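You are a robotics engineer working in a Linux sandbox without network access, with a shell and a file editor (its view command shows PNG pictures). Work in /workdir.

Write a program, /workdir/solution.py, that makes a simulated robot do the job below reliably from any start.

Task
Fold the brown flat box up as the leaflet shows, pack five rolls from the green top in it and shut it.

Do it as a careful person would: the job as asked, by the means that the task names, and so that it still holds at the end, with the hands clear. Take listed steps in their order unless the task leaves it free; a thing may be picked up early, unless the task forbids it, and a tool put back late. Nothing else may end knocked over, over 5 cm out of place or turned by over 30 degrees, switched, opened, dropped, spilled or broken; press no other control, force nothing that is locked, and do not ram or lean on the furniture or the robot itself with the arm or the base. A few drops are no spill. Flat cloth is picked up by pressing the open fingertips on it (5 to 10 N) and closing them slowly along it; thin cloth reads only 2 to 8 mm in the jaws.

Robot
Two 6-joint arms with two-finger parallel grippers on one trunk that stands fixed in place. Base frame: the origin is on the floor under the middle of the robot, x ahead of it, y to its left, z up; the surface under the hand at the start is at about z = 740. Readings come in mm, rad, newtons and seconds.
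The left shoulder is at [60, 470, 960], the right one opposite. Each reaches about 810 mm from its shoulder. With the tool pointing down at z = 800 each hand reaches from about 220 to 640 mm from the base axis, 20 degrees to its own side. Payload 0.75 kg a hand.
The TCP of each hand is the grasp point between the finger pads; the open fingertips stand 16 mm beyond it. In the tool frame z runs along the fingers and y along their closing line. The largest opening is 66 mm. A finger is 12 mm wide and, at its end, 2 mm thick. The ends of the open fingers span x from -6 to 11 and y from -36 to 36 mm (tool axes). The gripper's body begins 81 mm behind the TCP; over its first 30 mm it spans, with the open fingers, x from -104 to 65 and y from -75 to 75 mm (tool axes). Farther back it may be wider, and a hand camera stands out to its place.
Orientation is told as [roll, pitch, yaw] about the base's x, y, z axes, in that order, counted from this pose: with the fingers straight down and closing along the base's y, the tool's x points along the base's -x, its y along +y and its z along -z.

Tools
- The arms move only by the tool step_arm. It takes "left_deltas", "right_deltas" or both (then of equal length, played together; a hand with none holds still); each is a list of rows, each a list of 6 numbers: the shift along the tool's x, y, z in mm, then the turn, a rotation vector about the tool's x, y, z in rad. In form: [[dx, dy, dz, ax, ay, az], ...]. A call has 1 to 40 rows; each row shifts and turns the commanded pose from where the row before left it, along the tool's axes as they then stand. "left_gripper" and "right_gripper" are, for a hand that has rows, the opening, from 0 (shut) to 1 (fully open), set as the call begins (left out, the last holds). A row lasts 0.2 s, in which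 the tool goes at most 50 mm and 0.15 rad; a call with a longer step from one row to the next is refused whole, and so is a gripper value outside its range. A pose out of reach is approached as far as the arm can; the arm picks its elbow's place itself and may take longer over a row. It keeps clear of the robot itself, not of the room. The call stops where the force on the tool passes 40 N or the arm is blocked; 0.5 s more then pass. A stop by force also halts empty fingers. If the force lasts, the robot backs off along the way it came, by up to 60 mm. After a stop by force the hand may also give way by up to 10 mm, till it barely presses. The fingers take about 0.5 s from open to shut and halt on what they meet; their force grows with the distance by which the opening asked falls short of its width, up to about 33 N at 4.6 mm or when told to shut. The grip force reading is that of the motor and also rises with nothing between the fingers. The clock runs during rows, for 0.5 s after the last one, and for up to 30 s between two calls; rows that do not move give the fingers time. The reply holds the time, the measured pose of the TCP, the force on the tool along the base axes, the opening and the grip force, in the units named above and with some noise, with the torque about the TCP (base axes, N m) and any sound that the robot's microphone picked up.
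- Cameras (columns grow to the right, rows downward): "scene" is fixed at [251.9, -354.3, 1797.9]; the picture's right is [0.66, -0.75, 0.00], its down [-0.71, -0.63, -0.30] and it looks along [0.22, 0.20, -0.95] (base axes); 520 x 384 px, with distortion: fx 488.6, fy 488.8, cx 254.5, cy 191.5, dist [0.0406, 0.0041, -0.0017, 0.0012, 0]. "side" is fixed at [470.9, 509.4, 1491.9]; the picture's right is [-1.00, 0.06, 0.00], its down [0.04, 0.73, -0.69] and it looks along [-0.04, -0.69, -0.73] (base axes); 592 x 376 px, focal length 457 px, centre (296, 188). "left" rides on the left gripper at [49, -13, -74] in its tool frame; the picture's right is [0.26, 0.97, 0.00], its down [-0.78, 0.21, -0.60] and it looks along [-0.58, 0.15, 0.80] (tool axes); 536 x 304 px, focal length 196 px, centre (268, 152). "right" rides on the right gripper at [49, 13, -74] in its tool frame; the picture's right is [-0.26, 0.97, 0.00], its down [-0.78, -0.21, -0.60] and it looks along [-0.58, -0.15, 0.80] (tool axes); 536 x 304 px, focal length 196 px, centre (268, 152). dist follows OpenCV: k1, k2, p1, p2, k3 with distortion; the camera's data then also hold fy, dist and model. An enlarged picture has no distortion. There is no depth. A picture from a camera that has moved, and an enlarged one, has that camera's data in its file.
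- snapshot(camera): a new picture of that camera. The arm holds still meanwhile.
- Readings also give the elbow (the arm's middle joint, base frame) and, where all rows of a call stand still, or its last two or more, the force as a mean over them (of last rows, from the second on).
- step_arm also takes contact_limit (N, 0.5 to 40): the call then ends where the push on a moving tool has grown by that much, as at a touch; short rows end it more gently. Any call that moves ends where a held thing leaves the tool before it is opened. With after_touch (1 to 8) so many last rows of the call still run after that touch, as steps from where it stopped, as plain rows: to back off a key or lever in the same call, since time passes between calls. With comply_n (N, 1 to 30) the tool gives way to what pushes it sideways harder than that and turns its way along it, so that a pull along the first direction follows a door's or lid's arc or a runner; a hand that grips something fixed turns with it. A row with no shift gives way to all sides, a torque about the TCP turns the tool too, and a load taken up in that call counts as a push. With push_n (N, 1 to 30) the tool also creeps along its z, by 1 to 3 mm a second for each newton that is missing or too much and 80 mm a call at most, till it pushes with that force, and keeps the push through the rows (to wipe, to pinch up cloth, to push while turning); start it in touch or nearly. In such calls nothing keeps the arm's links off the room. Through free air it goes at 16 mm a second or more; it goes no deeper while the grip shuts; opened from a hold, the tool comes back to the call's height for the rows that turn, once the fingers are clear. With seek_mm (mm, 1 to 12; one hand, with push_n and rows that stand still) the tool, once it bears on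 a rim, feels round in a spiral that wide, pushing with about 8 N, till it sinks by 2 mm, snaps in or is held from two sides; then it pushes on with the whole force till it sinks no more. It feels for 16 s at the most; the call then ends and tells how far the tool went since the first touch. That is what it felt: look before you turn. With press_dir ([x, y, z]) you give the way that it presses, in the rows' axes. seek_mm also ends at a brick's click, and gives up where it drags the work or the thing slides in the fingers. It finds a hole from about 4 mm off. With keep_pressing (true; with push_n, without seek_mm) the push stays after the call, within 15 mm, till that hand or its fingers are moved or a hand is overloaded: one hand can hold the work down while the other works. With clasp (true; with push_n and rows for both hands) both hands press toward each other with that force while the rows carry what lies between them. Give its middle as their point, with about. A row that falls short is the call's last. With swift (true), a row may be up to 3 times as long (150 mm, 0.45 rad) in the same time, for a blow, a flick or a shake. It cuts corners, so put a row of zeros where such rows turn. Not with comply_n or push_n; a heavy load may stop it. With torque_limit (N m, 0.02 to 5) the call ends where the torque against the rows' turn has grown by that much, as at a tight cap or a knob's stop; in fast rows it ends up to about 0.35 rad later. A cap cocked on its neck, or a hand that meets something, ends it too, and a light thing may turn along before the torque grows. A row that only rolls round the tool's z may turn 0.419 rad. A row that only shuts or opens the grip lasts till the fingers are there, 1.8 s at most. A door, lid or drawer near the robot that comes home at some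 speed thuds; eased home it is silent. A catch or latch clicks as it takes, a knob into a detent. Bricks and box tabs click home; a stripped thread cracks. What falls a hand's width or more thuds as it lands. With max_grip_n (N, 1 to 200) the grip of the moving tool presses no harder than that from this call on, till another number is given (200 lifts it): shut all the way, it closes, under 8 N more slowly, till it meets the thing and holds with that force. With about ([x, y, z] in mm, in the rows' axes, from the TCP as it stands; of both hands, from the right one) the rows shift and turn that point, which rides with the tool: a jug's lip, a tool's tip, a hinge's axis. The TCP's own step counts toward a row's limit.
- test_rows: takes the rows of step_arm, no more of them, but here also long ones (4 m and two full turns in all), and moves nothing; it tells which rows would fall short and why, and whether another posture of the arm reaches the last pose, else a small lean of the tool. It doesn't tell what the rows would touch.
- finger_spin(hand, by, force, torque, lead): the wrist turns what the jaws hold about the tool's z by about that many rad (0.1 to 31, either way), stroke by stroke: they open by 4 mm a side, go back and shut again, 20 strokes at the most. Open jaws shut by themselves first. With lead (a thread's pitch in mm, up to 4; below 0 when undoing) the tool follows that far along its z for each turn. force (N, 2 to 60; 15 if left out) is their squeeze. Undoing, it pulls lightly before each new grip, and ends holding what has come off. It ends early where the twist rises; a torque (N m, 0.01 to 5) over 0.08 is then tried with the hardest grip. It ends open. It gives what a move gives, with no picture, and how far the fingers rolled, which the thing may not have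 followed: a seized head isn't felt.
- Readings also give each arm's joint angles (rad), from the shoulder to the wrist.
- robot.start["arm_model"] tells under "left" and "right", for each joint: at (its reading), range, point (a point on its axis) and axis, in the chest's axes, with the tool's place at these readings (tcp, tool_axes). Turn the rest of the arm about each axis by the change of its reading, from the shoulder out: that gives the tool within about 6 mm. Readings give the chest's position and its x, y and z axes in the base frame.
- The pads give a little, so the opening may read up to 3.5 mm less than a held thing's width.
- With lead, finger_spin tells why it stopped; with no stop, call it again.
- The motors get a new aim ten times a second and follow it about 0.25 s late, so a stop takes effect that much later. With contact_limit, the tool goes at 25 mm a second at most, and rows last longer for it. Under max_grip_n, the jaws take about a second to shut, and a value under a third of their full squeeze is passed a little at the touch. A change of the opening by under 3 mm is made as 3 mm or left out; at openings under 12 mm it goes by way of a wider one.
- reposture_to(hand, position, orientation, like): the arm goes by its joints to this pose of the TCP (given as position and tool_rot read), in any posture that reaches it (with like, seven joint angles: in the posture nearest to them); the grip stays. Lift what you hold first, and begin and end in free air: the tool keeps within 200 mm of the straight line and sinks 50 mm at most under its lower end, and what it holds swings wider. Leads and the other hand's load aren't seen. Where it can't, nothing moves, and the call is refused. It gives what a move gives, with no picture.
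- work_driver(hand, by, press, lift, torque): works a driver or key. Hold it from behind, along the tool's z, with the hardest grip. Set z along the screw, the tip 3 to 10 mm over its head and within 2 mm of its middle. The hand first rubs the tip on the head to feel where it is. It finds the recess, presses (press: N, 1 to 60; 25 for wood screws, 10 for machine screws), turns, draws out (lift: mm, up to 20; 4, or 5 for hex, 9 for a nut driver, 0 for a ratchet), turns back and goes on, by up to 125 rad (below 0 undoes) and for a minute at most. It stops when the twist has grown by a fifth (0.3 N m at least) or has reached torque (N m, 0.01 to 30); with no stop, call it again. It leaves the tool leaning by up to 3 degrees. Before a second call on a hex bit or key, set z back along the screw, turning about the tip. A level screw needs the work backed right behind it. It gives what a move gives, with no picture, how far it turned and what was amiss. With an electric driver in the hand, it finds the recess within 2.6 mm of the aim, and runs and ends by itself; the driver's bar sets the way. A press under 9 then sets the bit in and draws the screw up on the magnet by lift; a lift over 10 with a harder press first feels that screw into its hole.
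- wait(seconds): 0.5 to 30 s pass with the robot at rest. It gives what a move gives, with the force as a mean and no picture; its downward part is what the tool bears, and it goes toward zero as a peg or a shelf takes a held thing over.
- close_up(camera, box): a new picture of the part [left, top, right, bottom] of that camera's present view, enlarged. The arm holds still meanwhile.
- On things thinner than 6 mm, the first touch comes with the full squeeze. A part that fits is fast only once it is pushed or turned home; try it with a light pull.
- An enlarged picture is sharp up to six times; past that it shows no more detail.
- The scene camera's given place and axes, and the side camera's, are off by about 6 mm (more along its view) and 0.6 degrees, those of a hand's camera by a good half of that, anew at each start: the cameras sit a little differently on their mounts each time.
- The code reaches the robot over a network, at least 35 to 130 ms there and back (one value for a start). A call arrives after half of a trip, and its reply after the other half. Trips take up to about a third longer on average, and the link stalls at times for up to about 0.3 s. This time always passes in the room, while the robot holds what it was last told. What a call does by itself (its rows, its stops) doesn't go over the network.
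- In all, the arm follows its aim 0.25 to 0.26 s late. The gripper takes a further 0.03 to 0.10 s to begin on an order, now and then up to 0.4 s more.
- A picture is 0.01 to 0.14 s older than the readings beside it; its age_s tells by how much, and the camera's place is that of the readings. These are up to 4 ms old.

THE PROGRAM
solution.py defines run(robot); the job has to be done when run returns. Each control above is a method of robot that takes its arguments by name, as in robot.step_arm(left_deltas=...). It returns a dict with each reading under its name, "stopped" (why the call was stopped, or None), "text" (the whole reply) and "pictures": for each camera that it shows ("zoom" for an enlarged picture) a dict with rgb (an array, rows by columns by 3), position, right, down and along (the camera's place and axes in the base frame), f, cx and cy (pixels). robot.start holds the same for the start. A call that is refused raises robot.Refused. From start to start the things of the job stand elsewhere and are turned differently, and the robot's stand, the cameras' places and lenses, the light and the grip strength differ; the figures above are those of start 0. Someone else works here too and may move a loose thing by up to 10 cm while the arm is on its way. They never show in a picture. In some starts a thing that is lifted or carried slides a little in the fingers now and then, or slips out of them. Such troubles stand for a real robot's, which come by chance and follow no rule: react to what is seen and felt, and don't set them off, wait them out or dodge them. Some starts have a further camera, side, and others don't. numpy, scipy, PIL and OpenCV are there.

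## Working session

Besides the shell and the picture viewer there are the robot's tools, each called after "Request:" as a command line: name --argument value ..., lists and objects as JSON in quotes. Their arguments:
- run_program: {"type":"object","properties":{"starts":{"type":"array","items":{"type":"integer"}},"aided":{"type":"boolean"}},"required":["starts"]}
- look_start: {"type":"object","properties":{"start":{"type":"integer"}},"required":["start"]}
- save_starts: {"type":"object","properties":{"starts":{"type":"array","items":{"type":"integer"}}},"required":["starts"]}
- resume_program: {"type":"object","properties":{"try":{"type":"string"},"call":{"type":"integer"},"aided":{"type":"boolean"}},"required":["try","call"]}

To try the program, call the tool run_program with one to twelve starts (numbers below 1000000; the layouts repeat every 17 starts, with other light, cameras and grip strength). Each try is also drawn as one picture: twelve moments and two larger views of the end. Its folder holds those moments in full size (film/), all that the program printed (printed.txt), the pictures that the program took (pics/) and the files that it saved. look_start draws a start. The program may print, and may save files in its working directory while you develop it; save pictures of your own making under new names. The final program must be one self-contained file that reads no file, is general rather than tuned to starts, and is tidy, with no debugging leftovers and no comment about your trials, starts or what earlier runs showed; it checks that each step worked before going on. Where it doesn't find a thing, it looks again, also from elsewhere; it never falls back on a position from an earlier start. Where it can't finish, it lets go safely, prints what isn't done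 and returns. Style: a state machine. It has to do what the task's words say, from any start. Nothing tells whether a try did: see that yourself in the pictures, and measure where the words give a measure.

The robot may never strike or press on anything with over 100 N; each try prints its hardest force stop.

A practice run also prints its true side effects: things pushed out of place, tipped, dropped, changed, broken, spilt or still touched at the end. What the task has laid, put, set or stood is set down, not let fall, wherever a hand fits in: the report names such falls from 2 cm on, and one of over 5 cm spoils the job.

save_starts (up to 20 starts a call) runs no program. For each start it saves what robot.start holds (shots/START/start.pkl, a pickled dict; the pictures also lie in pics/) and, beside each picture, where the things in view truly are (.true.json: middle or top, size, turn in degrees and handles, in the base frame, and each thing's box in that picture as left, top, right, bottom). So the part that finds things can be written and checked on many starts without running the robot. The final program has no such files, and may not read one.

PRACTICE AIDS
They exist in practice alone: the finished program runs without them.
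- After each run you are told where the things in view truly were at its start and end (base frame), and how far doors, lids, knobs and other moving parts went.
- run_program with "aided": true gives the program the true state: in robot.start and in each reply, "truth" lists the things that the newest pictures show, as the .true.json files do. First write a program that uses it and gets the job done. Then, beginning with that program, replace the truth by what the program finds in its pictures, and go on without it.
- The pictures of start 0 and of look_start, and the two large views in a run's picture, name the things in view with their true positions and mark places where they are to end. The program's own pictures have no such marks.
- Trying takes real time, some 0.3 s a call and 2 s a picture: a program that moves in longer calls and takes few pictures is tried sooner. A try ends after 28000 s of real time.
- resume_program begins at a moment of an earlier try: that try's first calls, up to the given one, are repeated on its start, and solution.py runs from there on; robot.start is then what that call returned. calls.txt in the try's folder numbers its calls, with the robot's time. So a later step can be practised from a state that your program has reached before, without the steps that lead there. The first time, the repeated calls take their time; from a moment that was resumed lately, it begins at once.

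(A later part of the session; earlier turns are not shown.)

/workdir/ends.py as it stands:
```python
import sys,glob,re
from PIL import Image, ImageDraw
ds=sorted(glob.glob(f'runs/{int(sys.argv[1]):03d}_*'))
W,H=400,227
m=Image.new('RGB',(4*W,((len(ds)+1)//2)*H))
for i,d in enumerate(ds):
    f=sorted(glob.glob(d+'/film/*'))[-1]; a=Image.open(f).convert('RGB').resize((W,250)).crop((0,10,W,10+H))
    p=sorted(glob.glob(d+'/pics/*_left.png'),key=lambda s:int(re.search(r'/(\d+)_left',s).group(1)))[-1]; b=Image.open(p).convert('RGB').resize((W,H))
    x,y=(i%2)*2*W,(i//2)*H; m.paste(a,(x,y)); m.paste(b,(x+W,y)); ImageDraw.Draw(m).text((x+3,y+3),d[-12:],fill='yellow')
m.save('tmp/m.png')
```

Request:
run_program --starts '[327,328,329,330,331,332,333,334,335,336]'

```text
start 327: the program ran to its end; ended at 1352 s after 868 calls; force stops 0; side effects: none; picture: runs/146_start327/film.png
truly, at the start (base frame, mm): brown flat box middle [449.0, -245.0, 741.0], turned -153.0 degrees; roll middle [291.0, 26.0, 750.0], turned -94.0 degrees; brown flat box inside top [449.0, -246.0, 743.0], turned -153.0 degrees; roll middle [322.0, 142.0, 750.0], turned -15.0 degrees; roll middle [461.0, 38.0, 750.0], turned -16.0 degrees; roll middle [487.0, 124.0, 750.0], turned 118.0 degrees; roll middle [460.0, 256.0, 750.0], turned 69.0 degrees; brown flat box front wall middle [399.0, -148.0, 741.0], turned to -0.0 degrees (shut 90.0, open 0.0); brown flat box wall top middle [385.0, -122.0, 741.0], turned to -0.0 degrees (shut 90.0, open 0.0); brown flat box right front ear middle [281.0, -210.0, 741.0], turned to -0.0 degrees (shut 90.0, open 0.0); brown flat box inner wall middle [372.0, -96.0, 741.0], turned to -0.0 degrees (shut 90.0, open 0.0); brown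 flat box right side middle [330.0, -305.0, 741.0], turned to 0.0 degrees (shut 90.0, open 0.0); brown flat box left front ear middle [517.0, -88.0, 741.0], turned to -0.0 degrees (shut 90.0, open 0.0); brown flat box back wall middle [498.0, -341.0, 741.0], turned to -0.0 degrees (shut 90.0, open 0.0); brown flat box left side middle [567.0, -184.0, 741.0], turned to 0.0 degrees (shut 90.0, open 0.0); brown flat box right back ear middle [380.0, -401.0, 741.0], turned to 0.0 degrees (shut 90.0, open 0.0)
truly, at the end (base frame, mm): brown flat box middle [408.0, 52.0, 741.0], turned -180.0 degrees; roll middle [409.0, 49.0, 753.0], turned 31.0 degrees; brown flat box inside top [408.0, 51.0, 743.0], turned -180.0 degrees; roll middle [360.0, 14.0, 753.0], turned 68.0 degrees; roll middle [455.0, 10.0, 753.0], turned -36.0 degrees; roll middle [458.0, 90.0, 753.0], turned -120.0 degrees; roll middle [362.0, 94.0, 753.0], turned 10.0 degrees; hinge pin middle [388.0, 672.0, 759.0], turned -90.0 degrees; hinge pin middle [426.0, 672.0, 759.0], turned -90.0 degrees; hinge pin middle [464.0, 672.0, 759.0], turned -90.0 degrees; brown flat box wall top middle [408.0, 131.0, 795.0], turned to 89.2 degrees (shut 90.0, open 0.0); brown flat box right front ear middle [331.0, 130.0, 768.0], turned to 89.6 degrees (shut 90.0, open 0.0); pin rest middle [445.0, 675.0, 750.0], turned -90.0 degrees; brown flat box front wall middle [408.0, 134.0, 768.0], turned to 89.5 degrees (shut 90.0, open 0.0); hinge pin middle [502.0, 672.0, 759.0], turned -90.0 degrees; brown flat box inner wall middle [408.0, 127.0, 769.0], turned to 90.1 degrees (shut 90.0, open 0.0)
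truly, parts that move: brown flat box front wall turns from 90 (shut) to 0 (open) degrees: -0 at the start, -0.4 to 90.6 on the way, 89.5 at the end; brown flat box wall top turns from 90 (shut) to 0 (open) degrees: -0 at the start, -0.1 to 98.3 on the way, 89.2 at the end; brown flat box right front ear turns from 90 (shut) to 0 (open) degrees: -0 at the start, -10.2 to 169.5 on the way, 89.6 at the end; brown flat box inner wall turns from 90 (shut) to 0 (open) degrees: -0 at the start, -1.5 to 109.6 on the way, 90.1 at the end; brown flat box right side turns from 90 (shut) to 0 (open) degrees: 0 at the start, 0 to 139.6 on the way, 89.7 at the end; brown flat box left front ear turns from 90 (shut) to 0 (open) degrees: -0 at the start, -7.2 to 171.7 on the way, 89.6 at the end; brown flat box back wall turns from 90 (shut) to 0 (open) degrees: -0 at the start, -0.4 to 90.5 on the way, 87.7 at the end; brown flat box left side turns from 90 (shut) to 0 (open) degrees: 0 at the start, 0 to 138.2 on the way, 89.5 at the end
Setback in folding the lid's flaps: the box does not look as expected
The box is folded, packed with five rolls and shut.

start 328: the program ran to its end; ended at 1378 s after 906 calls; force stops 0; side effects: none; picture: runs/146_start328/film.png
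truly, at the start (base frame, mm): brown flat box middle [481.0, -305.0, 741.0], turned -163.0 degrees; roll middle [437.0, -16.0, 750.0], turned 14.0 degrees; brown flat box inside top [481.0, -306.0, 743.0], turned -163.0 degrees; roll middle [361.0, -34.0, 750.0], turned -86.0 degrees; roll middle [390.0, 119.0, 750.0], turned -11.0 degrees; roll middle [506.0, 76.0, 750.0], turned 55.0 degrees; roll middle [592.0, -81.0, 750.0], turned 110.0 degrees; brown flat box right side middle [353.0, -344.0, 741.0], turned to 0.0 degrees (shut 90.0, open 0.0); brown flat box right front ear middle [322.0, -241.0, 741.0], turned to -0.0 degrees (shut 90.0, open 0.0); brown flat box front wall middle [449.0, -201.0, 741.0], turned to -0.0 degrees (shut 90.0, open 0.0); brown flat box wall top middle [440.0, -172.0, 741.0], turned to -0.0 degrees (shut 90.0, open 0.0); brown flat box inner wall middle [431.0, -144.0, 741.0], turned to -0.0 degrees (shut 90.0, open 0.0); brown flat box right back ear middle [385.0, -446.0, 741.0], turned to 0.0 degrees (shut 90.0, open 0.0); brown flat box back wall middle [512.0, -408.0, 741.0], turned to -0.0 degrees (shut 90.0, open 0.0); brown flat box left side middle [608.0, -265.0, 741.0], turned to 0.0 degrees (shut 90.0, open 0.0); brown flat box left front ear middle [576.0, -163.0, 741.0], turned to -0.0 degrees (shut 90.0, open 0.0)
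truly, at the end (base frame, mm): brown flat box middle [395.0, 64.0, 741.0], turned -180.0 degrees; roll middle [347.0, 99.0, 753.0], turned -52.0 degrees; brown flat box inside top [395.0, 62.0, 743.0], turned -180.0 degrees; roll middle [445.0, 100.0, 753.0], turned 5.0 degrees; roll middle [443.0, 19.0, 753.0], turned -26.0 degrees; roll middle [349.0, 14.0, 753.0], turned 155.0 degrees; roll middle [392.0, 59.0, 753.0], turned 178.0 degrees; hinge pin middle [389.0, 522.0, 759.0], turned -90.0 degrees; hinge pin middle [427.0, 522.0, 759.0], turned -90.0 degrees; hinge pin middle [465.0, 522.0, 759.0], turned -90.0 degrees; pin rest middle [445.0, 525.0, 750.0], turned -90.0 degrees; hinge pin middle [503.0, 522.0, 759.0], turned -90.0 degrees; brown flat box wall top middle [395.0, 143.0, 795.0], turned to 87.5 degrees (shut 90.0, open 0.0); brown flat box front wall middle [395.0, 146.0, 768.0], turned to 89.5 degrees (shut 90.0, open 0.0); brown flat box inner wall middle [395.0, 139.0, 769.0], turned to 91.7 degrees (shut 90.0, open 0.0); brown flat box lid flap middle [395.0, 134.0, 767.0], turned to 85.4 degrees (shut 90.0, open 0.0)
truly, parts that move: brown flat box right side turns from 90 (shut) to 0 (open) degrees: 0 at the start, 0 to 139.1 on the way, 89.6 at the end; brown flat box right front ear turns from 90 (shut) to 0 (open) degrees: -0 at the start, -9.6 to 165.4 on the way, 89.6 at the end; brown flat box front wall turns from 90 (shut) to 0 (open) degrees: -0 at the start, -1 to 91.7 on the way, 89.5 at the end; brown flat box wall top turns from 90 (shut) to 0 (open) degrees: -0 at the start, -0 to 98.1 on the way, 87.5 at the end; brown flat box inner wall turns from 90 (shut) to 0 (open) degrees: -0 at the start, -1.6 to 108.6 on the way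, 91.7 at the end; brown flat box right back ear turns from 90 (shut) to 0 (open) degrees: 0 at the start, -9.6 to 170.7 on the way, 89.4 at the end; brown flat box back wall turns from 90 (shut) to 0 (open) degrees: -0 at the start, -0.4 to 90.5 on the way, 87.5 at the end; brown flat box left side turns from 90 (shut) to 0 (open) degrees: 0 at the start, 0 to 140.3 on the way, 89.6 at the end
Setback in putting the rolls aside: the roll is not in the jaws
Setback in folding the lid's flaps: the box does not look as expected
The box is folded, packed with five rolls and shut.

start 329: the program ran to its end; ended at 1355 s after 861 calls; force stops 1, the hardest at 40 N; side effects: none; picture: runs/146_start329/film.png
truly, at the start (base frame, mm): brown flat box middle [450.0, -174.0, 741.0], turned 171.0 degrees; roll middle [397.0, 75.0, 750.0], turned -90.0 degrees; brown flat box inside top [449.0, -176.0, 743.0], turned 171.0 degrees; roll middle [610.0, 74.0, 750.0], turned 110.0 degrees; roll middle [544.0, 189.0, 750.0], turned 81.0 degrees; roll middle [440.0, 222.0, 750.0], turned -47.0 degrees; roll middle [495.0, 76.0, 750.0], turned 17.0 degrees; brown flat box right side middle [318.0, -153.0, 741.0], turned to 0.0 degrees (shut 90.0, open 0.0); brown flat box inner wall middle [476.0, -9.0, 741.0], turned to -0.0 degrees (shut 90.0, open 0.0); brown flat box right front ear middle [335.0, -47.0, 741.0], turned to -0.0 degrees (shut 90.0, open 0.0); brown flat box right back ear middle [301.0, -259.0, 741.0], turned to 0.0 degrees (shut 90.0, open 0.0); brown flat box wall top middle [472.0, -38.0, 741.0], turned to -0.0 degrees (shut 90.0, open 0.0); brown flat box front wall middle [467.0, -68.0, 741.0], turned to -0.0 degrees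 (shut 90.0, open 0.0); brown flat box back wall middle [432.0, -281.0, 741.0], turned to -0.0 degrees (shut 90.0, open 0.0); brown flat box right lid wing middle [294.0, -367.0, 741.0], turned to 0.0 degrees (shut 90.0, open 0.0); brown flat box lid middle [416.0, -383.0, 741.0], turned to -0.0 degrees (shut 90.0, open 0.0)
truly, at the end (base frame, mm): brown flat box middle [322.0, 45.0, 741.0], turned -147.0 degrees; roll middle [389.0, 33.0, 753.0], turned 32.0 degrees; brown flat box inside top [323.0, 43.0, 743.0], turned -147.0 degrees; roll middle [306.0, -14.0, 753.0], turned -74.0 degrees; roll middle [264.0, 53.0, 753.0], turned 89.0 degrees; roll middle [349.0, 104.0, 753.0], turned -76.0 degrees; roll middle [560.0, 109.0, 750.0], turned 84.0 degrees; hinge pin middle [439.0, 622.0, 759.0], turned -90.0 degrees; hinge pin middle [477.0, 622.0, 759.0], turned -90.0 degrees; brown flat box left front ear middle [345.0, 152.0, 768.0], turned to 89.6 degrees (shut 90.0, open 0.0); hinge pin middle [515.0, 622.0, 759.0], turned -90.0 degrees; pin rest middle [495.0, 625.0, 750.0], turned -90.0 degrees; brown flat box wall top middle [280.0, 111.0, 794.0], turned to 90.6 degrees (shut 90.0, open 0.0); brown flat box front wall middle [278.0, 114.0, 768.0], turned to 89.5 degrees (shut 90.0, open 0.0); brown flat box inner wall middle [282.0, 108.0, 768.0], turned to 88.6 degrees (shut 90.0, open 0.0); hinge pin middle [553.0, 622.0, 759.0], turned -90.0 degrees
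truly, parts that move: brown flat box right side turns from 90 (shut) to 0 (open) degrees: 0 at the start, 0 to 139.4 on the way, 89.5 at the end; brown flat box inner wall turns from 90 (shut) to 0 (open) degrees: -0 at the start, -1.5 to 110.4 on the way, 88.6 at the end; brown flat box right front ear turns from 90 (shut) to 0 (open) degrees: -0 at the start, -9.7 to 169.4 on the way, 89.6 at the end; brown flat box right back ear turns from 90 (shut) to 0 (open) degrees: 0 at the start, -9.7 to 171.3 on the way, 89 at the end; brown flat box wall top turns from 90 (shut) to 0 (open) degrees: -0 at the start, -0 to 98.7 on the way, 90.6 at the end; brown flat box front wall turns from 90 (shut) to 0 (open) degrees: -0 at the start, -0.2 to 91.5 on the way, 89.5 at the end; brown flat box back wall turns from 90 (shut) to 0 (open) degrees: -0 at the start, -0.2 to 28 on the way, 25.2 at the end; brown flat box right lid wing turns from 90 (shut) to 0 (open) degrees: 0 at the start, 0 to 165.6 on the way, 92.5 at the end
Setback in folding the lid's flaps: stopped in row 1 (right hand): the force on the tool passed its limit at 40 N (the readings are from after the stop); the commanded pose is now the measured one
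Setback in packing the rolls: the roll is not in the jaws
Setback in packing the rolls: the box has been moved
Setback in bringing the box to the rolls: left hand out of reach, approached as far as the arm can
Setback in bringing the box to the rolls: the box does not look as expected
Setback in bringing the box to the rolls: left hand out of reach, approached as far as the arm can
Setback in bringing the box to the rolls: left hand out of reach, approached as far as the arm can
Setback in bringing the box to the rolls: left hand out of reach, approached as far as the arm can
Setback in bringing the box to the rolls: the box does not look as expected
Not done: bringing the box to the rolls, creasing the back wall, packing the rolls, shutting the lid, pressing the lid home

start 330: the program ran to its end; ended at 1416 s after 884 calls; force stops 0; side effects: none; picture: runs/146_start330/film.png
truly, at the start (base frame, mm): brown flat box middle [447.0, -117.0, 741.0], turned 138.0 degrees; roll middle [539.0, 266.0, 750.0], turned 88.0 degrees; brown flat box inside top [446.0, -119.0, 743.0], turned 138.0 degrees; roll middle [321.0, 251.0, 750.0], turned -20.0 degrees; roll middle [431.0, 160.0, 750.0], turned -4.0 degrees; roll middle [559.0, 164.0, 750.0], turned 111.0 degrees; roll middle [328.0, 173.0, 750.0], turned -90.0 degrees; brown flat box right back ear middle [276.0, -108.0, 741.0], turned to 0.0 degrees (shut 90.0, open 0.0); brown flat box right side middle [349.0, -28.0, 741.0], turned to 0.0 degrees (shut 90.0, open 0.0); brown flat box right lid wing middle [212.0, -194.0, 741.0], turned to 0.0 degrees (shut 90.0, open 0.0); brown flat box back wall middle [375.0, -198.0, 741.0], turned to -0.0 degrees (shut 90.0, open 0.0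); brown flat box right front ear middle [421.0, 52.0, 741.0], turned to -0.0 degrees (shut 90.0, open 0.0); brown flat box lid middle [305.0, -274.0, 741.0], turned to -0.0 degrees (shut 90.0, open 0.0); brown flat box front wall middle [520.0, -37.0, 741.0], turned to -0.0 degrees (shut 90.0, open 0.0); brown flat box wall top middle [540.0, -15.0, 741.0], turned to -0.0 degrees (shut 90.0, open 0.0); brown flat box lid flap middle [239.0, -347.0, 741.0], turned to 0.0 degrees (shut 90.0, open 0.0)
truly, at the end (base frame, mm): brown flat box middle [403.0, 25.0, 741.0], turned -179.0 degrees; roll middle [356.0, -17.0, 753.0], turned 158.0 degrees; brown flat box inside top [403.0, 23.0, 743.0], turned -179.0 degrees; roll middle [353.0, 59.0, 753.0], turned -53.0 degrees; roll middle [452.0, -21.0, 753.0], turned -64.0 degrees; roll middle [452.0, 66.0, 753.0], turned -71.0 degrees; roll middle [404.0, 23.0, 753.0], turned 108.0 degrees; hinge pin middle [388.0, 722.0, 759.0], turned -90.0 degrees; hinge pin middle [426.0, 722.0, 759.0], turned -90.0 degrees; brown flat box wall top middle [402.0, 103.0, 795.0], turned to 87.8 degrees (shut 90.0, open 0.0); brown flat box right front ear middle [325.0, 102.0, 768.0], turned to 89.6 degrees (shut 90.0, open 0.0); hinge pin middle [464.0, 722.0, 759.0], turned -90.0 degrees; brown flat box front wall middle [402.0, 107.0, 768.0], turned to 89.5 degrees (shut 90.0, open 0.0); pin rest middle [445.0, 725.0, 750.0], turned -90.0 degrees; brown flat box inner wall middle [402.0, 100.0, 769.0], turned to 91.4 degrees (shut 90.0, open 0.0); brown flat box lid flap middle [402.0, 95.0, 767.0], turned to 85.6 degrees (shut 90.0, open 0.0)
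truly, parts that move: brown flat box right back ear turns from 90 (shut) to 0 (open) degrees: 0 at the start, -1.4 to 169.1 on the way, 89.4 at the end; brown flat box right side turns from 90 (shut) to 0 (open) degrees: 0 at the start, 0 to 126.5 on the way, 89.6 at the end; brown flat box right lid wing turns from 90 (shut) to 0 (open) degrees: 0 at the start, 0 to 165.9 on the way, 90.9 at the end; brown flat box back wall turns from 90 (shut) to 0 (open) degrees: -0 at the start, -0.7 to 90.5 on the way, 87.6 at the end; brown flat box right front ear turns from 90 (shut) to 0 (open) degrees: -0 at the start, -1.4 to 167.3 on the way, 89.6 at the end; brown flat box lid turns from 90 (shut) to 0 (open) degrees: -0 at the start, -1.5 to 94.2 on the way, 94.2 at the end; brown flat box front wall turns from 90 (shut) to 0 (open) degrees: -0 at the start, -0.2 to 91.9 on the way, 89.5 at the end; brown flat box wall top turns from 90 (shut) to 0 (open) degrees: -0 at the start, -0.2 to 98.2 on the way, 87.8 at the end
The box is folded, packed with five rolls and shut.

start 331: the program ran to its end; ended at 1456 s after 964 calls; force stops 0; side effects: none; picture: runs/146_start331/film.png
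truly, at the start (base frame, mm): brown flat box middle [388.0, -252.0, 741.0], turned -178.0 degrees; roll middle [541.0, 22.0, 750.0], turned 78.0 degrees; brown flat box inside top [388.0, -254.0, 743.0], turned -178.0 degrees; roll middle [358.0, 151.0, 750.0], turned -65.0 degrees; roll middle [452.0, 35.0, 750.0], turned -12.0 degrees; roll middle [493.0, 164.0, 750.0], turned 92.0 degrees; roll middle [309.0, 36.0, 750.0], turned -82.0 degrees; brown flat box front wall middle [384.0, -144.0, 741.0], turned to -0.0 degrees (shut 90.0, open 0.0); brown flat box wall top middle [383.0, -114.0, 741.0], turned to -0.0 degrees (shut 90.0, open 0.0); brown flat box inner wall middle [382.0, -85.0, 741.0], turned to -0.0 degrees (shut 90.0, open 0.0); brown flat box right front ear middle [251.0, -149.0, 741.0], turned to -0.0 degrees (shut 90.0, open 0.0); brown flat box right side middle [255.0, -257.0, 741.0], turned to 0.0 degrees (shut 90.0, open 0.0); brown flat box left front ear middle [517.0, -140.0, 741.0], turned to -0.0 degrees (shut 90.0, open 0.0); brown flat box left side middle [521.0, -247.0, 741.0], turned to 0.0 degrees (shut 90.0, open 0.0); brown flat box back wall middle [392.0, -360.0, 741.0], turned to -0.0 degrees (shut 90.0, open 0.0); brown flat box right back ear middle [259.0, -364.0, 741.0], turned to 0.0 degrees (shut 90.0, open 0.0)
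truly, at the end (base frame, mm): brown flat box middle [405.0, 65.0, 741.0], turned -180.0 degrees; roll middle [354.0, 103.0, 753.0], turned 42.0 degrees; brown flat box inside top [405.0, 64.0, 743.0], turned -180.0 degrees; roll middle [454.0, 102.0, 753.0], turned -113.0 degrees; roll middle [451.0, 20.0, 753.0], turned -112.0 degrees; roll middle [356.0, 21.0, 753.0], turned 23.0 degrees; roll middle [404.0, 64.0, 753.0], turned 127.0 degrees; hinge pin middle [388.0, 572.0, 759.0], turned -90.0 degrees; hinge pin middle [426.0, 572.0, 759.0], turned -90.0 degrees; hinge pin middle [464.0, 572.0, 759.0], turned -90.0 degrees; pin rest middle [445.0, 575.0, 750.0], turned -90.0 degrees; hinge pin middle [502.0, 572.0, 759.0], turned -90.0 degrees; brown flat box wall top middle [404.0, 144.0, 795.0], turned to 84.8 degrees (shut 90.0, open 0.0); brown flat box right front ear middle [327.0, 143.0, 768.0], turned to 89.6 degrees (shut 90.0, open 0.0); brown flat box front wall middle [404.0, 147.0, 768.0], turned to 89.5 degrees (shut 90.0, open 0.0); brown flat box inner wall middle [404.0, 140.0, 769.0], turned to 94.4 degrees (shut 90.0, open 0.0)
truly, parts that move: brown flat box front wall turns from 90 (shut) to 0 (open) degrees: -0 at the start, -0.2 to 90.6 on the way, 89.5 at the end; brown flat box wall top turns from 90 (shut) to 0 (open) degrees: -0 at the start, -0.1 to 98.4 on the way, 84.8 at the end; brown flat box inner wall turns from 90 (shut) to 0 (open) degrees: -0 at the start, -1.6 to 113.7 on the way, 94.4 at the end; brown flat box right front ear turns from 90 (shut) to 0 (open) degrees: -0 at the start, -11.7 to 164.8 on the way, 89.6 at the end; brown flat box right side turns from 90 (shut) to 0 (open) degrees: 0 at the start, 0 to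 140.2 on the way, 89.6 at the end; brown flat box left front ear turns from 90 (shut) to 0 (open) degrees: -0 at the start, -13.9 to 172 on the way, 89.6 at the end; brown flat box left side turns from 90 (shut) to 0 (open) degrees: 0 at the start, 0 to 141 on the way, 89.2 at the end; brown flat box back wall turns from 90 (shut) to 0 (open) degrees: -0 at the start, -0.3 to 90.5 on the way, 87.6 at the end
Setback in putting the rolls aside: the roll is not in the jaws
The box is folded, packed with five rolls and shut.

start 332: the program ran to its end; ended at 1679 s after 1053 calls; force stops 4, the hardest at 40 N; side effects: none; picture: runs/146_start332/film.png
truly, at the start (base frame, mm): brown flat box middle [457.0, -232.0, 741.0], turned 165.0 degrees; roll middle [394.0, 25.0, 750.0], turned 20.0 degrees; brown flat box inside top [457.0, -233.0, 743.0], turned 165.0 degrees; roll middle [327.0, 132.0, 750.0], turned 78.0 degrees; roll middle [534.0, 42.0, 750.0], turned 75.0 degrees; roll middle [297.0, -58.0, 750.0], turned -117.0 degrees; roll middle [289.0, 32.0, 750.0], turned -45.0 degrees; brown flat box right side middle [329.0, -197.0, 741.0], turned to 0.0 degrees (shut 90.0, open 0.0); brown flat box right front ear middle [357.0, -93.0, 741.0], turned to -0.0 degrees (shut 90.0, open 0.0); brown flat box right back ear middle [300.0, -300.0, 741.0], turned to 0.0 degrees (shut 90.0, open 0.0); brown flat box front wall middle [486.0, -127.0, 741.0], turned to -0.0 degrees (shut 90.0, open 0.0); brown flat box wall top middle [493.0, -98.0, 741.0], turned to -0.0 degrees (shut 90.0, open 0.0); brown flat box inner wall middle [501.0, -70.0, 741.0], turned to -0.0 degrees (shut 90.0, open 0.0); brown flat box back wall middle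 [428.0, -336.0, 741.0], turned to -0.0 degrees (shut 90.0, open 0.0); brown flat box right lid wing middle [282.0, -406.0, 741.0], turned to 0.0 degrees (shut 90.0, open 0.0); brown flat box left side middle [585.0, -267.0, 741.0], turned to 0.0 degrees (shut 90.0, open 0.0)
truly, at the end (base frame, mm): brown flat box middle [392.0, 59.0, 741.0], turned -179.0 degrees; roll middle [345.0, 97.0, 753.0], turned 42.0 degrees; brown flat box inside top [392.0, 57.0, 743.0], turned -179.0 degrees; roll middle [344.0, 14.0, 753.0], turned 29.0 degrees; roll middle [440.0, 97.0, 753.0], turned -73.0 degrees; roll middle [441.0, 13.0, 753.0], turned -28.0 degrees; roll middle [391.0, 58.0, 753.0], turned -57.0 degrees; hinge pin middle [339.0, 572.0, 759.0], turned -90.0 degrees; hinge pin middle [377.0, 572.0, 759.0], turned -90.0 degrees; hinge pin middle [415.0, 572.0, 759.0], turned -90.0 degrees; pin rest middle [395.0, 575.0, 750.0], turned -90.0 degrees; hinge pin middle [453.0, 572.0, 759.0], turned -90.0 degrees; brown flat box wall top middle [391.0, 137.0, 795.0], turned to 87.6 degrees (shut 90.0, open 0.0); brown flat box right front ear middle [313.0, 136.0, 768.0], turned to 89.6 degrees (shut 90.0, open 0.0); brown flat box front wall middle [391.0, 140.0, 768.0], turned to 89.5 degrees (shut 90.0, open 0.0); brown flat box inner wall middle [391.0, 133.0, 769.0], turned to 91.6 degrees (shut 90.0, open 0.0)
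truly, parts that move: brown flat box right side turns from 90 (shut) to 0 (open) degrees: 0 at the start, 0 to 141.5 on the way, 89.6 at the end; brown flat box right front ear turns from 90 (shut) to 0 (open) degrees: -0 at the start, -14.2 to 170.2 on the way, 89.6 at the end; brown flat box right back ear turns from 90 (shut) to 0 (open) degrees: 0 at the start, -14.1 to 171.9 on the way, 89.5 at the end; brown flat box front wall turns from 90 (shut) to 0 (open) degrees: -0 at the start, -0.5 to 90.6 on the way, 89.5 at the end; brown flat box wall top turns from 90 (shut) to 0 (open) degrees: -0 at the start, -0.1 to 98.6 on the way, 87.6 at the end; brown flat box inner wall turns from 90 (shut) to 0 (open) degrees: -0 at the start, -1.2 to 111.4 on the way, 91.6 at the end; brown flat box back wall turns from 90 (shut) to 0 (open) degrees: -0 at the start, -0.4 to 90.5 on the way, 87.7 at the end; brown flat box right lid wing turns from 90 (shut) to 0 (open) degrees: 0 at the start, 0 to 166.7 on the way, 91.9 at the end
Setback in putting the rolls aside: a roll is not where it was
Setback in folding the lid's flaps: stopped in row 3 (right hand): the force on the tool passed its limit at 40 N (the readings are from after the stop); the commanded pose is now the measured one
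Setback in folding the lid's flaps: stopped in row 3 (right hand): the force on the tool passed its limit at 40 N (the readings are from after the stop); the commanded pose is now the measured one
Setback in folding the lid's flaps: stopped in row 3 (right hand): the force on the tool passed its limit at 40 N (the readings are from after the stop); the commanded pose is now the measured one
Setback in folding the lid's flaps: stopped in row 3 (right hand): the force on the tool passed its limit at 40 N (the readings are from after the stop); the commanded pose is now the measured one
The box is folded, packed with five rolls and shut.

start 333: the program ran to its end; ended at 1352 s after 822 calls; force stops 0; side effects: none; picture: runs/146_start333/film.png
truly, at the start (base frame, mm): brown flat box middle [447.0, -235.0, 741.0], turned -156.0 degrees; roll middle [456.0, 54.0, 750.0], turned -2.0 degrees; brown flat box inside top [448.0, -237.0, 743.0], turned -156.0 degrees; roll middle [445.0, 167.0, 750.0], turned 25.0 degrees; roll middle [316.0, 29.0, 750.0], turned -114.0 degrees; roll middle [349.0, 172.0, 750.0], turned -4.0 degrees; roll middle [530.0, 149.0, 750.0], turned 77.0 degrees; brown flat box right front ear middle [282.0, -190.0, 741.0], turned to -0.0 degrees (shut 90.0, open 0.0); brown flat box wall top middle [392.0, -109.0, 741.0], turned to -0.0 degrees (shut 90.0, open 0.0); brown flat box front wall middle [404.0, -136.0, 741.0], turned to -0.0 degrees (shut 90.0, open 0.0); brown flat box inner wall middle [380.0, -82.0, 741.0], turned to -0.0 degrees (shut 90.0, open 0.0); brown flat box right side middle [325.0, -289.0, 741.0], turned to 0.0 degrees (shut 90.0, open 0.0); brown flat box left front ear middle [526.0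, -83.0, 741.0], turned to -0.0 degrees (shut 90.0, open 0.0); brown flat box right back ear middle [368.0, -387.0, 741.0], turned to 0.0 degrees (shut 90.0, open 0.0); brown flat box left side middle [569.0, -182.0, 741.0], turned to 0.0 degrees (shut 90.0, open 0.0); brown flat box back wall middle [490.0, -334.0, 741.0], turned to -0.0 degrees (shut 90.0, open 0.0)
truly, at the end (base frame, mm): brown flat box middle [401.0, 28.0, 741.0], turned -179.0 degrees; roll middle [353.0, -17.0, 753.0], turned -55.0 degrees; brown flat box inside top [401.0, 26.0, 743.0], turned -179.0 degrees; roll middle [448.0, 65.0, 753.0], turned 42.0 degrees; roll middle [401.0, 24.0, 753.0], turned 42.0 degrees; roll middle [353.0, 62.0, 753.0], turned -122.0 degrees; roll middle [450.0, -16.0, 753.0], turned -61.0 degrees; hinge pin middle [389.0, 622.0, 759.0], turned -90.0 degrees; hinge pin middle [427.0, 622.0, 759.0], turned -90.0 degrees; hinge pin middle [465.0, 622.0, 759.0], turned -90.0 degrees; pin rest middle [445.0, 625.0, 750.0], turned -90.0 degrees; hinge pin middle [503.0, 622.0, 759.0], turned -90.0 degrees; brown flat box wall top middle [401.0, 106.0, 795.0], turned to 88.0 degrees (shut 90.0, open 0.0); brown flat box right front ear middle [323.0, 105.0, 768.0], turned to 89.6 degrees (shut 90.0, open 0.0); brown flat box front wall middle [401.0, 109.0, 768.0], turned to 89.5 degrees (shut 90.0, open 0.0); brown flat box inner wall middle [401.0, 102.0, 769.0], turned to 91.2 degrees (shut 90.0, open 0.0)
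truly, parts that move: brown flat box right front ear turns from 90 (shut) to 0 (open) degrees: -0 at the start, -19.8 to 169.8 on the way, 89.6 at the end; brown flat box wall top turns from 90 (shut) to 0 (open) degrees: -0 at the start, -0.1 to 98.3 on the way, 88 at the end; brown flat box front wall turns from 90 (shut) to 0 (open) degrees: -0 at the start, -1.5 to 90.6 on the way, 89.5 at the end; brown flat box inner wall turns from 90 (shut) to 0 (open) degrees: -0 at the start, -1.3 to 110.3 on the way, 91.2 at the end; brown flat box right side turns from 90 (shut) to 0 (open) degrees: 0 at the start, 0 to 143.6 on the way, 89.5 at the end; brown flat box left front ear turns from 90 (shut) to 0 (open) degrees: -0 at the start, -11.2 to 169.6 on the way, 89.6 at the end; brown flat box right back ear turns from 90 (shut) to 0 (open) degrees: 0 at the start, -19.7 to 169.2 on the way, 89.4 at the end; brown flat box left side turns from 90 (shut) to 0 (open) degrees: 0 at the start, 0 to 139.7 on the way, 89.4 at the end
The box is folded, packed with five rolls and shut.

start 334: the program ran to its end; ended at 1447 s after 929 calls; force stops 0; side effects: none; picture: runs/146_start334/film.png
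truly, at the start (base frame, mm): brown flat box middle [411.0, -333.0, 741.0], turned -154.0 degrees; roll middle [450.0, 52.0, 750.0], turned 51.0 degrees; brown flat box inside top [411.0, -335.0, 743.0], turned -154.0 degrees; roll middle [335.0, 18.0, 750.0], turned -39.0 degrees; roll middle [332.0, -74.0, 750.0], turned -115.0 degrees; roll middle [564.0, -101.0, 750.0], turned 132.0 degrees; roll middle [453.0, -73.0, 750.0], turned 11.0 degrees; brown flat box right side middle [291.0, -390.0, 741.0], turned to 0.0 degrees (shut 90.0, open 0.0); brown flat box back wall middle [457.0, -431.0, 741.0], turned to -0.0 degrees (shut 90.0, open 0.0); brown flat box right back ear middle [337.0, -487.0, 741.0], turned to 0.0 degrees (shut 90.0, open 0.0); brown flat box front wall middle [364.0, -235.0, 741.0], turned to -0.0 degrees (shut 90.0, open 0.0); brown flat box right front ear middle [244.0, -293.0, 741.0], turned to -0.0 degrees (shut 90.0, open 0.0); brown flat box wall top middle [351.0, -208.0, 741.0], turned to -0.0 degrees (shut 90.0, open 0.0); brown flat box left side middle [531.0, -275.0, 741.0], turned to 0.0 degrees (shut 90.0, open 0.0); brown flat box lid middle [502.0, -524.0, 741.0], turned to 0.0 degrees (shut 90.0, open 0.0); brown flat box right lid wing middle [393.0, -579.0, 741.0], turned to 0.0 degrees (shut 90.0, open 0.0)
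truly, at the end (base frame, mm): brown flat box middle [400.0, 39.0, 741.0], turned -179.0 degrees; roll middle [352.0, 73.0, 753.0], turned 10.0 degrees; brown flat box inside top [400.0, 37.0, 743.0], turned -179.0 degrees; roll middle [354.0, -6.0, 753.0], turned -67.0 degrees; roll middle [401.0, 32.0, 753.0], turned 79.0 degrees; roll middle [451.0, -7.0, 753.0], turned -138.0 degrees; roll middle [451.0, 75.0, 753.0], turned 116.0 degrees; hinge pin middle [389.0, 472.0, 759.0], turned -90.0 degrees; hinge pin middle [427.0, 472.0, 759.0], turned -90.0 degrees; hinge pin middle [465.0, 472.0, 759.0], turned -90.0 degrees; pin rest middle [445.0, 475.0, 750.0], turned -90.0 degrees; hinge pin middle [503.0, 472.0, 759.0], turned -90.0 degrees; brown flat box wall top middle [399.0, 118.0, 795.0], turned to 87.7 degrees (shut 90.0, open 0.0); brown flat box right front ear middle [322.0, 117.0, 768.0], turned to 89.6 degrees (shut 90.0, open 0.0); brown flat box front wall middle [399.0, 121.0, 768.0], turned to 89.5 degrees (shut 90.0, open 0.0); brown flat box inner wall middle [399.0, 114.0, 769.0], turned to 91.5 degrees (shut 90.0, open 0.0)
truly, parts that move: brown flat box right side turns from 90 (shut) to 0 (open) degrees: 0 at the start, 0 to 139.6 on the way, 89.5 at the end; brown flat box back wall turns from 90 (shut) to 0 (open) degrees: -0 at the start, -0.3 to 90.5 on the way, 87.7 at the end; brown flat box right back ear turns from 90 (shut) to 0 (open) degrees: 0 at the start, -10.7 to 168.6 on the way, 89.5 at the end; brown flat box front wall turns from 90 (shut) to 0 (open) degrees: -0 at the start, -1.4 to 91.3 on the way, 89.5 at the end; brown flat box right front ear turns from 90 (shut) to 0 (open) degrees: -0 at the start, -10.7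 to 171.8 on the way, 89.6 at the end; brown flat box wall top turns from 90 (shut) to 0 (open) degrees: -0 at the start, -0.1 to 98.5 on the way, 87.7 at the end; brown flat box left side turns from 90 (shut) to 0 (open) degrees: 0 at the start, 0 to 143.9 on the way, 89.5 at the end; brown flat box lid turns from 90 (shut) to 0 (open) degrees: 0 at the start, -1.8 to 93.9 on the way, 93.9 at the end
The box is folded, packed with five rolls and shut.

start 335: the program ran to its end; ended at 1463 s after 955 calls; force stops 2, the hardest at 40 N; side effects: none; picture: runs/146_start335/film.png
truly, at the start (base frame, mm): brown flat box middle [404.0, -219.0, 741.0], turned 168.0 degrees; roll middle [339.0, 84.0, 750.0], turned -14.0 degrees; brown flat box inside top [404.0, -221.0, 743.0], turned 168.0 degrees; roll middle [298.0, -11.0, 750.0], turned -103.0 degrees; roll middle [433.0, 36.0, 750.0], turned 9.0 degrees; roll middle [454.0, 170.0, 750.0], turned 45.0 degrees; roll middle [556.0, 2.0, 750.0], turned 101.0 degrees; brown flat box right side middle [274.0, -193.0, 741.0], turned to 0.0 degrees (shut 90.0, open 0.0); brown flat box front wall middle [426.0, -113.0, 741.0], turned to -0.0 degrees (shut 90.0, open 0.0); brown flat box back wall middle [383.0, -325.0, 741.0], turned to -0.0 degrees (shut 90.0, open 0.0); brown flat box right front ear middle [296.0, -87.0, 741.0], turned to -0.0 degrees (shut 90.0, open 0.0); brown flat box wall top middle [432.0, -84.0, 741.0], turned to -0.0 degrees (shut 90.0, open 0.0); brown flat box right back ear middle [253.0, -298.0, 741.0], turned to 0.0 degrees (shut 90.0, open 0.0); brown flat box inner wall middle [438.0, -55.0, 741.0], turned to -0.0 degrees (shut 90.0, open 0.0);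 brown flat box left side middle [535.0, -246.0, 741.0], turned to 0.0 degrees (shut 90.0, open 0.0); brown flat box left front ear middle [556.0, -141.0, 741.0], turned to -0.0 degrees (shut 90.0, open 0.0)
truly, at the end (base frame, mm): brown flat box middle [396.0, 17.0, 741.0], turned 180.0 degrees; roll middle [345.0, 55.0, 753.0], turned -51.0 degrees; brown flat box inside top [396.0, 16.0, 743.0], turned 180.0 degrees; roll middle [445.0, 52.0, 753.0], turned -37.0 degrees; roll middle [345.0, -23.0, 753.0], turned 70.0 degrees; roll middle [393.0, 13.0, 753.0], turned -24.0 degrees; roll middle [442.0, -29.0, 753.0], turned -1.0 degrees; hinge pin middle [388.0, 572.0, 759.0], turned -90.0 degrees; hinge pin middle [426.0, 572.0, 759.0], turned -90.0 degrees; hinge pin middle [464.0, 572.0, 759.0], turned -90.0 degrees; pin rest middle [445.0, 575.0, 750.0], turned -90.0 degrees; hinge pin middle [502.0, 572.0, 759.0], turned -90.0 degrees; brown flat box wall top middle [397.0, 96.0, 795.0], turned to 88.5 degrees (shut 90.0, open 0.0); brown flat box right front ear middle [319.0, 96.0, 768.0], turned to 89.6 degrees (shut 90.0, open 0.0); brown flat box front wall middle [397.0, 99.0, 768.0], turned to 89.5 degrees (shut 90.0, open 0.0); brown flat box inner wall middle [397.0, 92.0, 769.0], turned to 90.8 degrees (shut 90.0, open 0.0)
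truly, parts that move: brown flat box right side turns from 90 (shut) to 0 (open) degrees: 0 at the start, 0 to 143.5 on the way, 89.5 at the end; brown flat box front wall turns from 90 (shut) to 0 (open) degrees: -0 at the start, -0.8 to 91.1 on the way, 89.5 at the end; brown flat box back wall turns from 90 (shut) to 0 (open) degrees: -0 at the start, -1.3 to 90.5 on the way, 87.5 at the end; brown flat box right front ear turns from 90 (shut) to 0 (open) degrees: -0 at the start, -19.1 to 170.5 on the way, 89.6 at the end; brown flat box wall top turns from 90 (shut) to 0 (open) degrees: -0 at the start, -0 to 98.6 on the way, 88.5 at the end; brown flat box right back ear turns from 90 (shut) to 0 (open) degrees: 0 at the start, -19.1 to 170.9 on the way, 89.4 at the end; brown flat box inner wall turns from 90 (shut) to 0 (open) degrees: -0 at the start, -1.1 to 107.3 on the way, 90.8 at the end; brown flat box left side turns from 90 (shut) to 0 (open) degrees: 0 at the start, 0 to 137.1 on the way, 89.4 at the end
Setback in folding the lid's flaps: the box does not look as expected
The box is folded, packed with five rolls and shut.

start 336: the program ran to its end; ended at 1611 s after 1033 calls; force stops 0; side effects: none; picture: runs/146_start336/film.png
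truly, at the start (base frame, mm): brown flat box middle [479.0, -197.0, 741.0], turned 167.0 degrees; roll middle [503.0, 81.0, 750.0], turned 87.0 degrees; brown flat box inside top [478.0, -199.0, 743.0], turned 167.0 degrees; roll middle [321.0, 63.0, 750.0], turned -100.0 degrees; roll middle [521.0, 210.0, 750.0], turned 50.0 degrees; roll middle [374.0, 164.0, 750.0], turned -63.0 degrees; roll middle [406.0, 54.0, 750.0], turned 21.0 degrees; brown flat box right side middle [349.0, -168.0, 741.0], turned to 0.0 degrees (shut 90.0, open 0.0); brown flat box right front ear middle [372.0, -63.0, 741.0], turned to -0.0 degrees (shut 90.0, open 0.0); brown flat box right back ear middle [325.0, -273.0, 741.0], turned to 0.0 degrees (shut 90.0, open 0.0); brown flat box front wall middle [502.0, -92.0, 741.0], turned to -0.0 degrees (shut 90.0, open 0.0); brown flat box wall top middle [509.0, -63.0, 741.0], turned to -0.0 degrees (shut 90.0, open 0.0); brown flat box inner wall middle [515.0, -34.0, 741.0], turned to -0.0 degrees (shut 90.0, open 0.0); brown flat box back wall middle [455.0, -303.0, 741.0], turned to -0.0 degrees (shut 90.0, open 0.0); brown flat box right lid wing middle [312.0, -380.0, 741.0], turned to 0.0 degrees (shut 90.0, open 0.0); brown flat box left side middle [609.0, -227.0, 741.0], turned to 0.0 degrees (shut 90.0, open 0.0)
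truly, at the end (base frame, mm): brown flat box middle [404.0, 60.0, 741.0], turned -180.0 degrees; roll middle [453.0, 94.0, 753.0], turned -108.0 degrees; brown flat box inside top [404.0, 58.0, 743.0], turned -180.0 degrees; roll middle [454.0, 13.0, 753.0], turned 38.0 degrees; roll middle [403.0, 56.0, 753.0], turned -54.0 degrees; roll middle [354.0, 98.0, 753.0], turned -13.0 degrees; roll middle [357.0, 13.0, 753.0], turned -8.0 degrees; hinge pin middle [427.0, 622.0, 759.0], turned -90.0 degrees; hinge pin middle [465.0, 622.0, 759.0], turned -90.0 degrees; pin rest middle [445.0, 625.0, 750.0], turned -90.0 degrees; hinge pin middle [503.0, 622.0, 759.0], turned -90.0 degrees; brown flat box wall top middle [403.0, 139.0, 795.0], turned to 89.5 degrees (shut 90.0, open 0.0); brown flat box right front ear middle [326.0, 138.0, 768.0], turned to 89.6 degrees (shut 90.0, open 0.0); brown flat box front wall middle [403.0, 142.0, 768.0], turned to 89.5 degrees (shut 90.0, open 0.0); brown flat box inner wall middle [403.0, 135.0, 769.0], turned to 89.7 degrees (shut 90.0, open 0.0); brown flat box lid flap middle [403.0, 130.0, 768.0], turned to 86.0 degrees (shut 90.0, open 0.0)
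truly, parts that move: brown flat box right side turns from 90 (shut) to 0 (open) degrees: 0 at the start, 0 to 137.1 on the way, 89.6 at the end; brown flat box right front ear turns from 90 (shut) to 0 (open) degrees: -0 at the start, -5 to 163.1 on the way, 89.6 at the end; brown flat box right back ear turns from 90 (shut) to 0 (open) degrees: 0 at the start, -5 to 170.9 on the way, 89.5 at the end; brown flat box front wall turns from 90 (shut) to 0 (open) degrees: -0 at the start, -0.3 to 90.6 on the way, 89.5 at the end; brown flat box wall top turns from 90 (shut) to 0 (open) degrees: -0 at the start, -0.1 to 98.2 on the way, 89.5 at the end; brown flat box inner wall turns from 90 (shut) to 0 (open) degrees: -0 at the start, -1.3 to 111.6 on the way, 89.7 at the end; brown flat box back wall turns from 90 (shut) to 0 (open) degrees: -0 at the start, -0.5 to 90.5 on the way, 87.6 at the end; brown flat box right lid wing turns from 90 (shut) to 0 (open) degrees: 0 at the start, 0 to 167.1 on the way, 93.6 at the end
Setback in folding up the near side: the near side does not stay up
The box is folded, packed with five rolls and shut.
```

```bash
cd /workdir && md5sum solution.py solution_146.py && ls runs | tail -12 && wc -l src/*.py && python3 ends.py 146
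```

```text
3c19d6ea91560188f97dc6742afbbe20  solution.py
3c19d6ea91560188f97dc6742afbbe20  solution_146.py
145_start318
145_start319
146_start327
146_start328
146_start329
146_start330
146_start331
146_start332
146_start333
146_start334
146_start335
146_start336
   274 src/1_geometry.py
   381 src/2_vision.py
   118 src/3_world.py
   237 src/4_rig.py
   222 src/5_moves.py
   888 src/6_job.py
   119 src/dev.py
    20 src/x1.py
     6 src/x2.py
  2265 total
```

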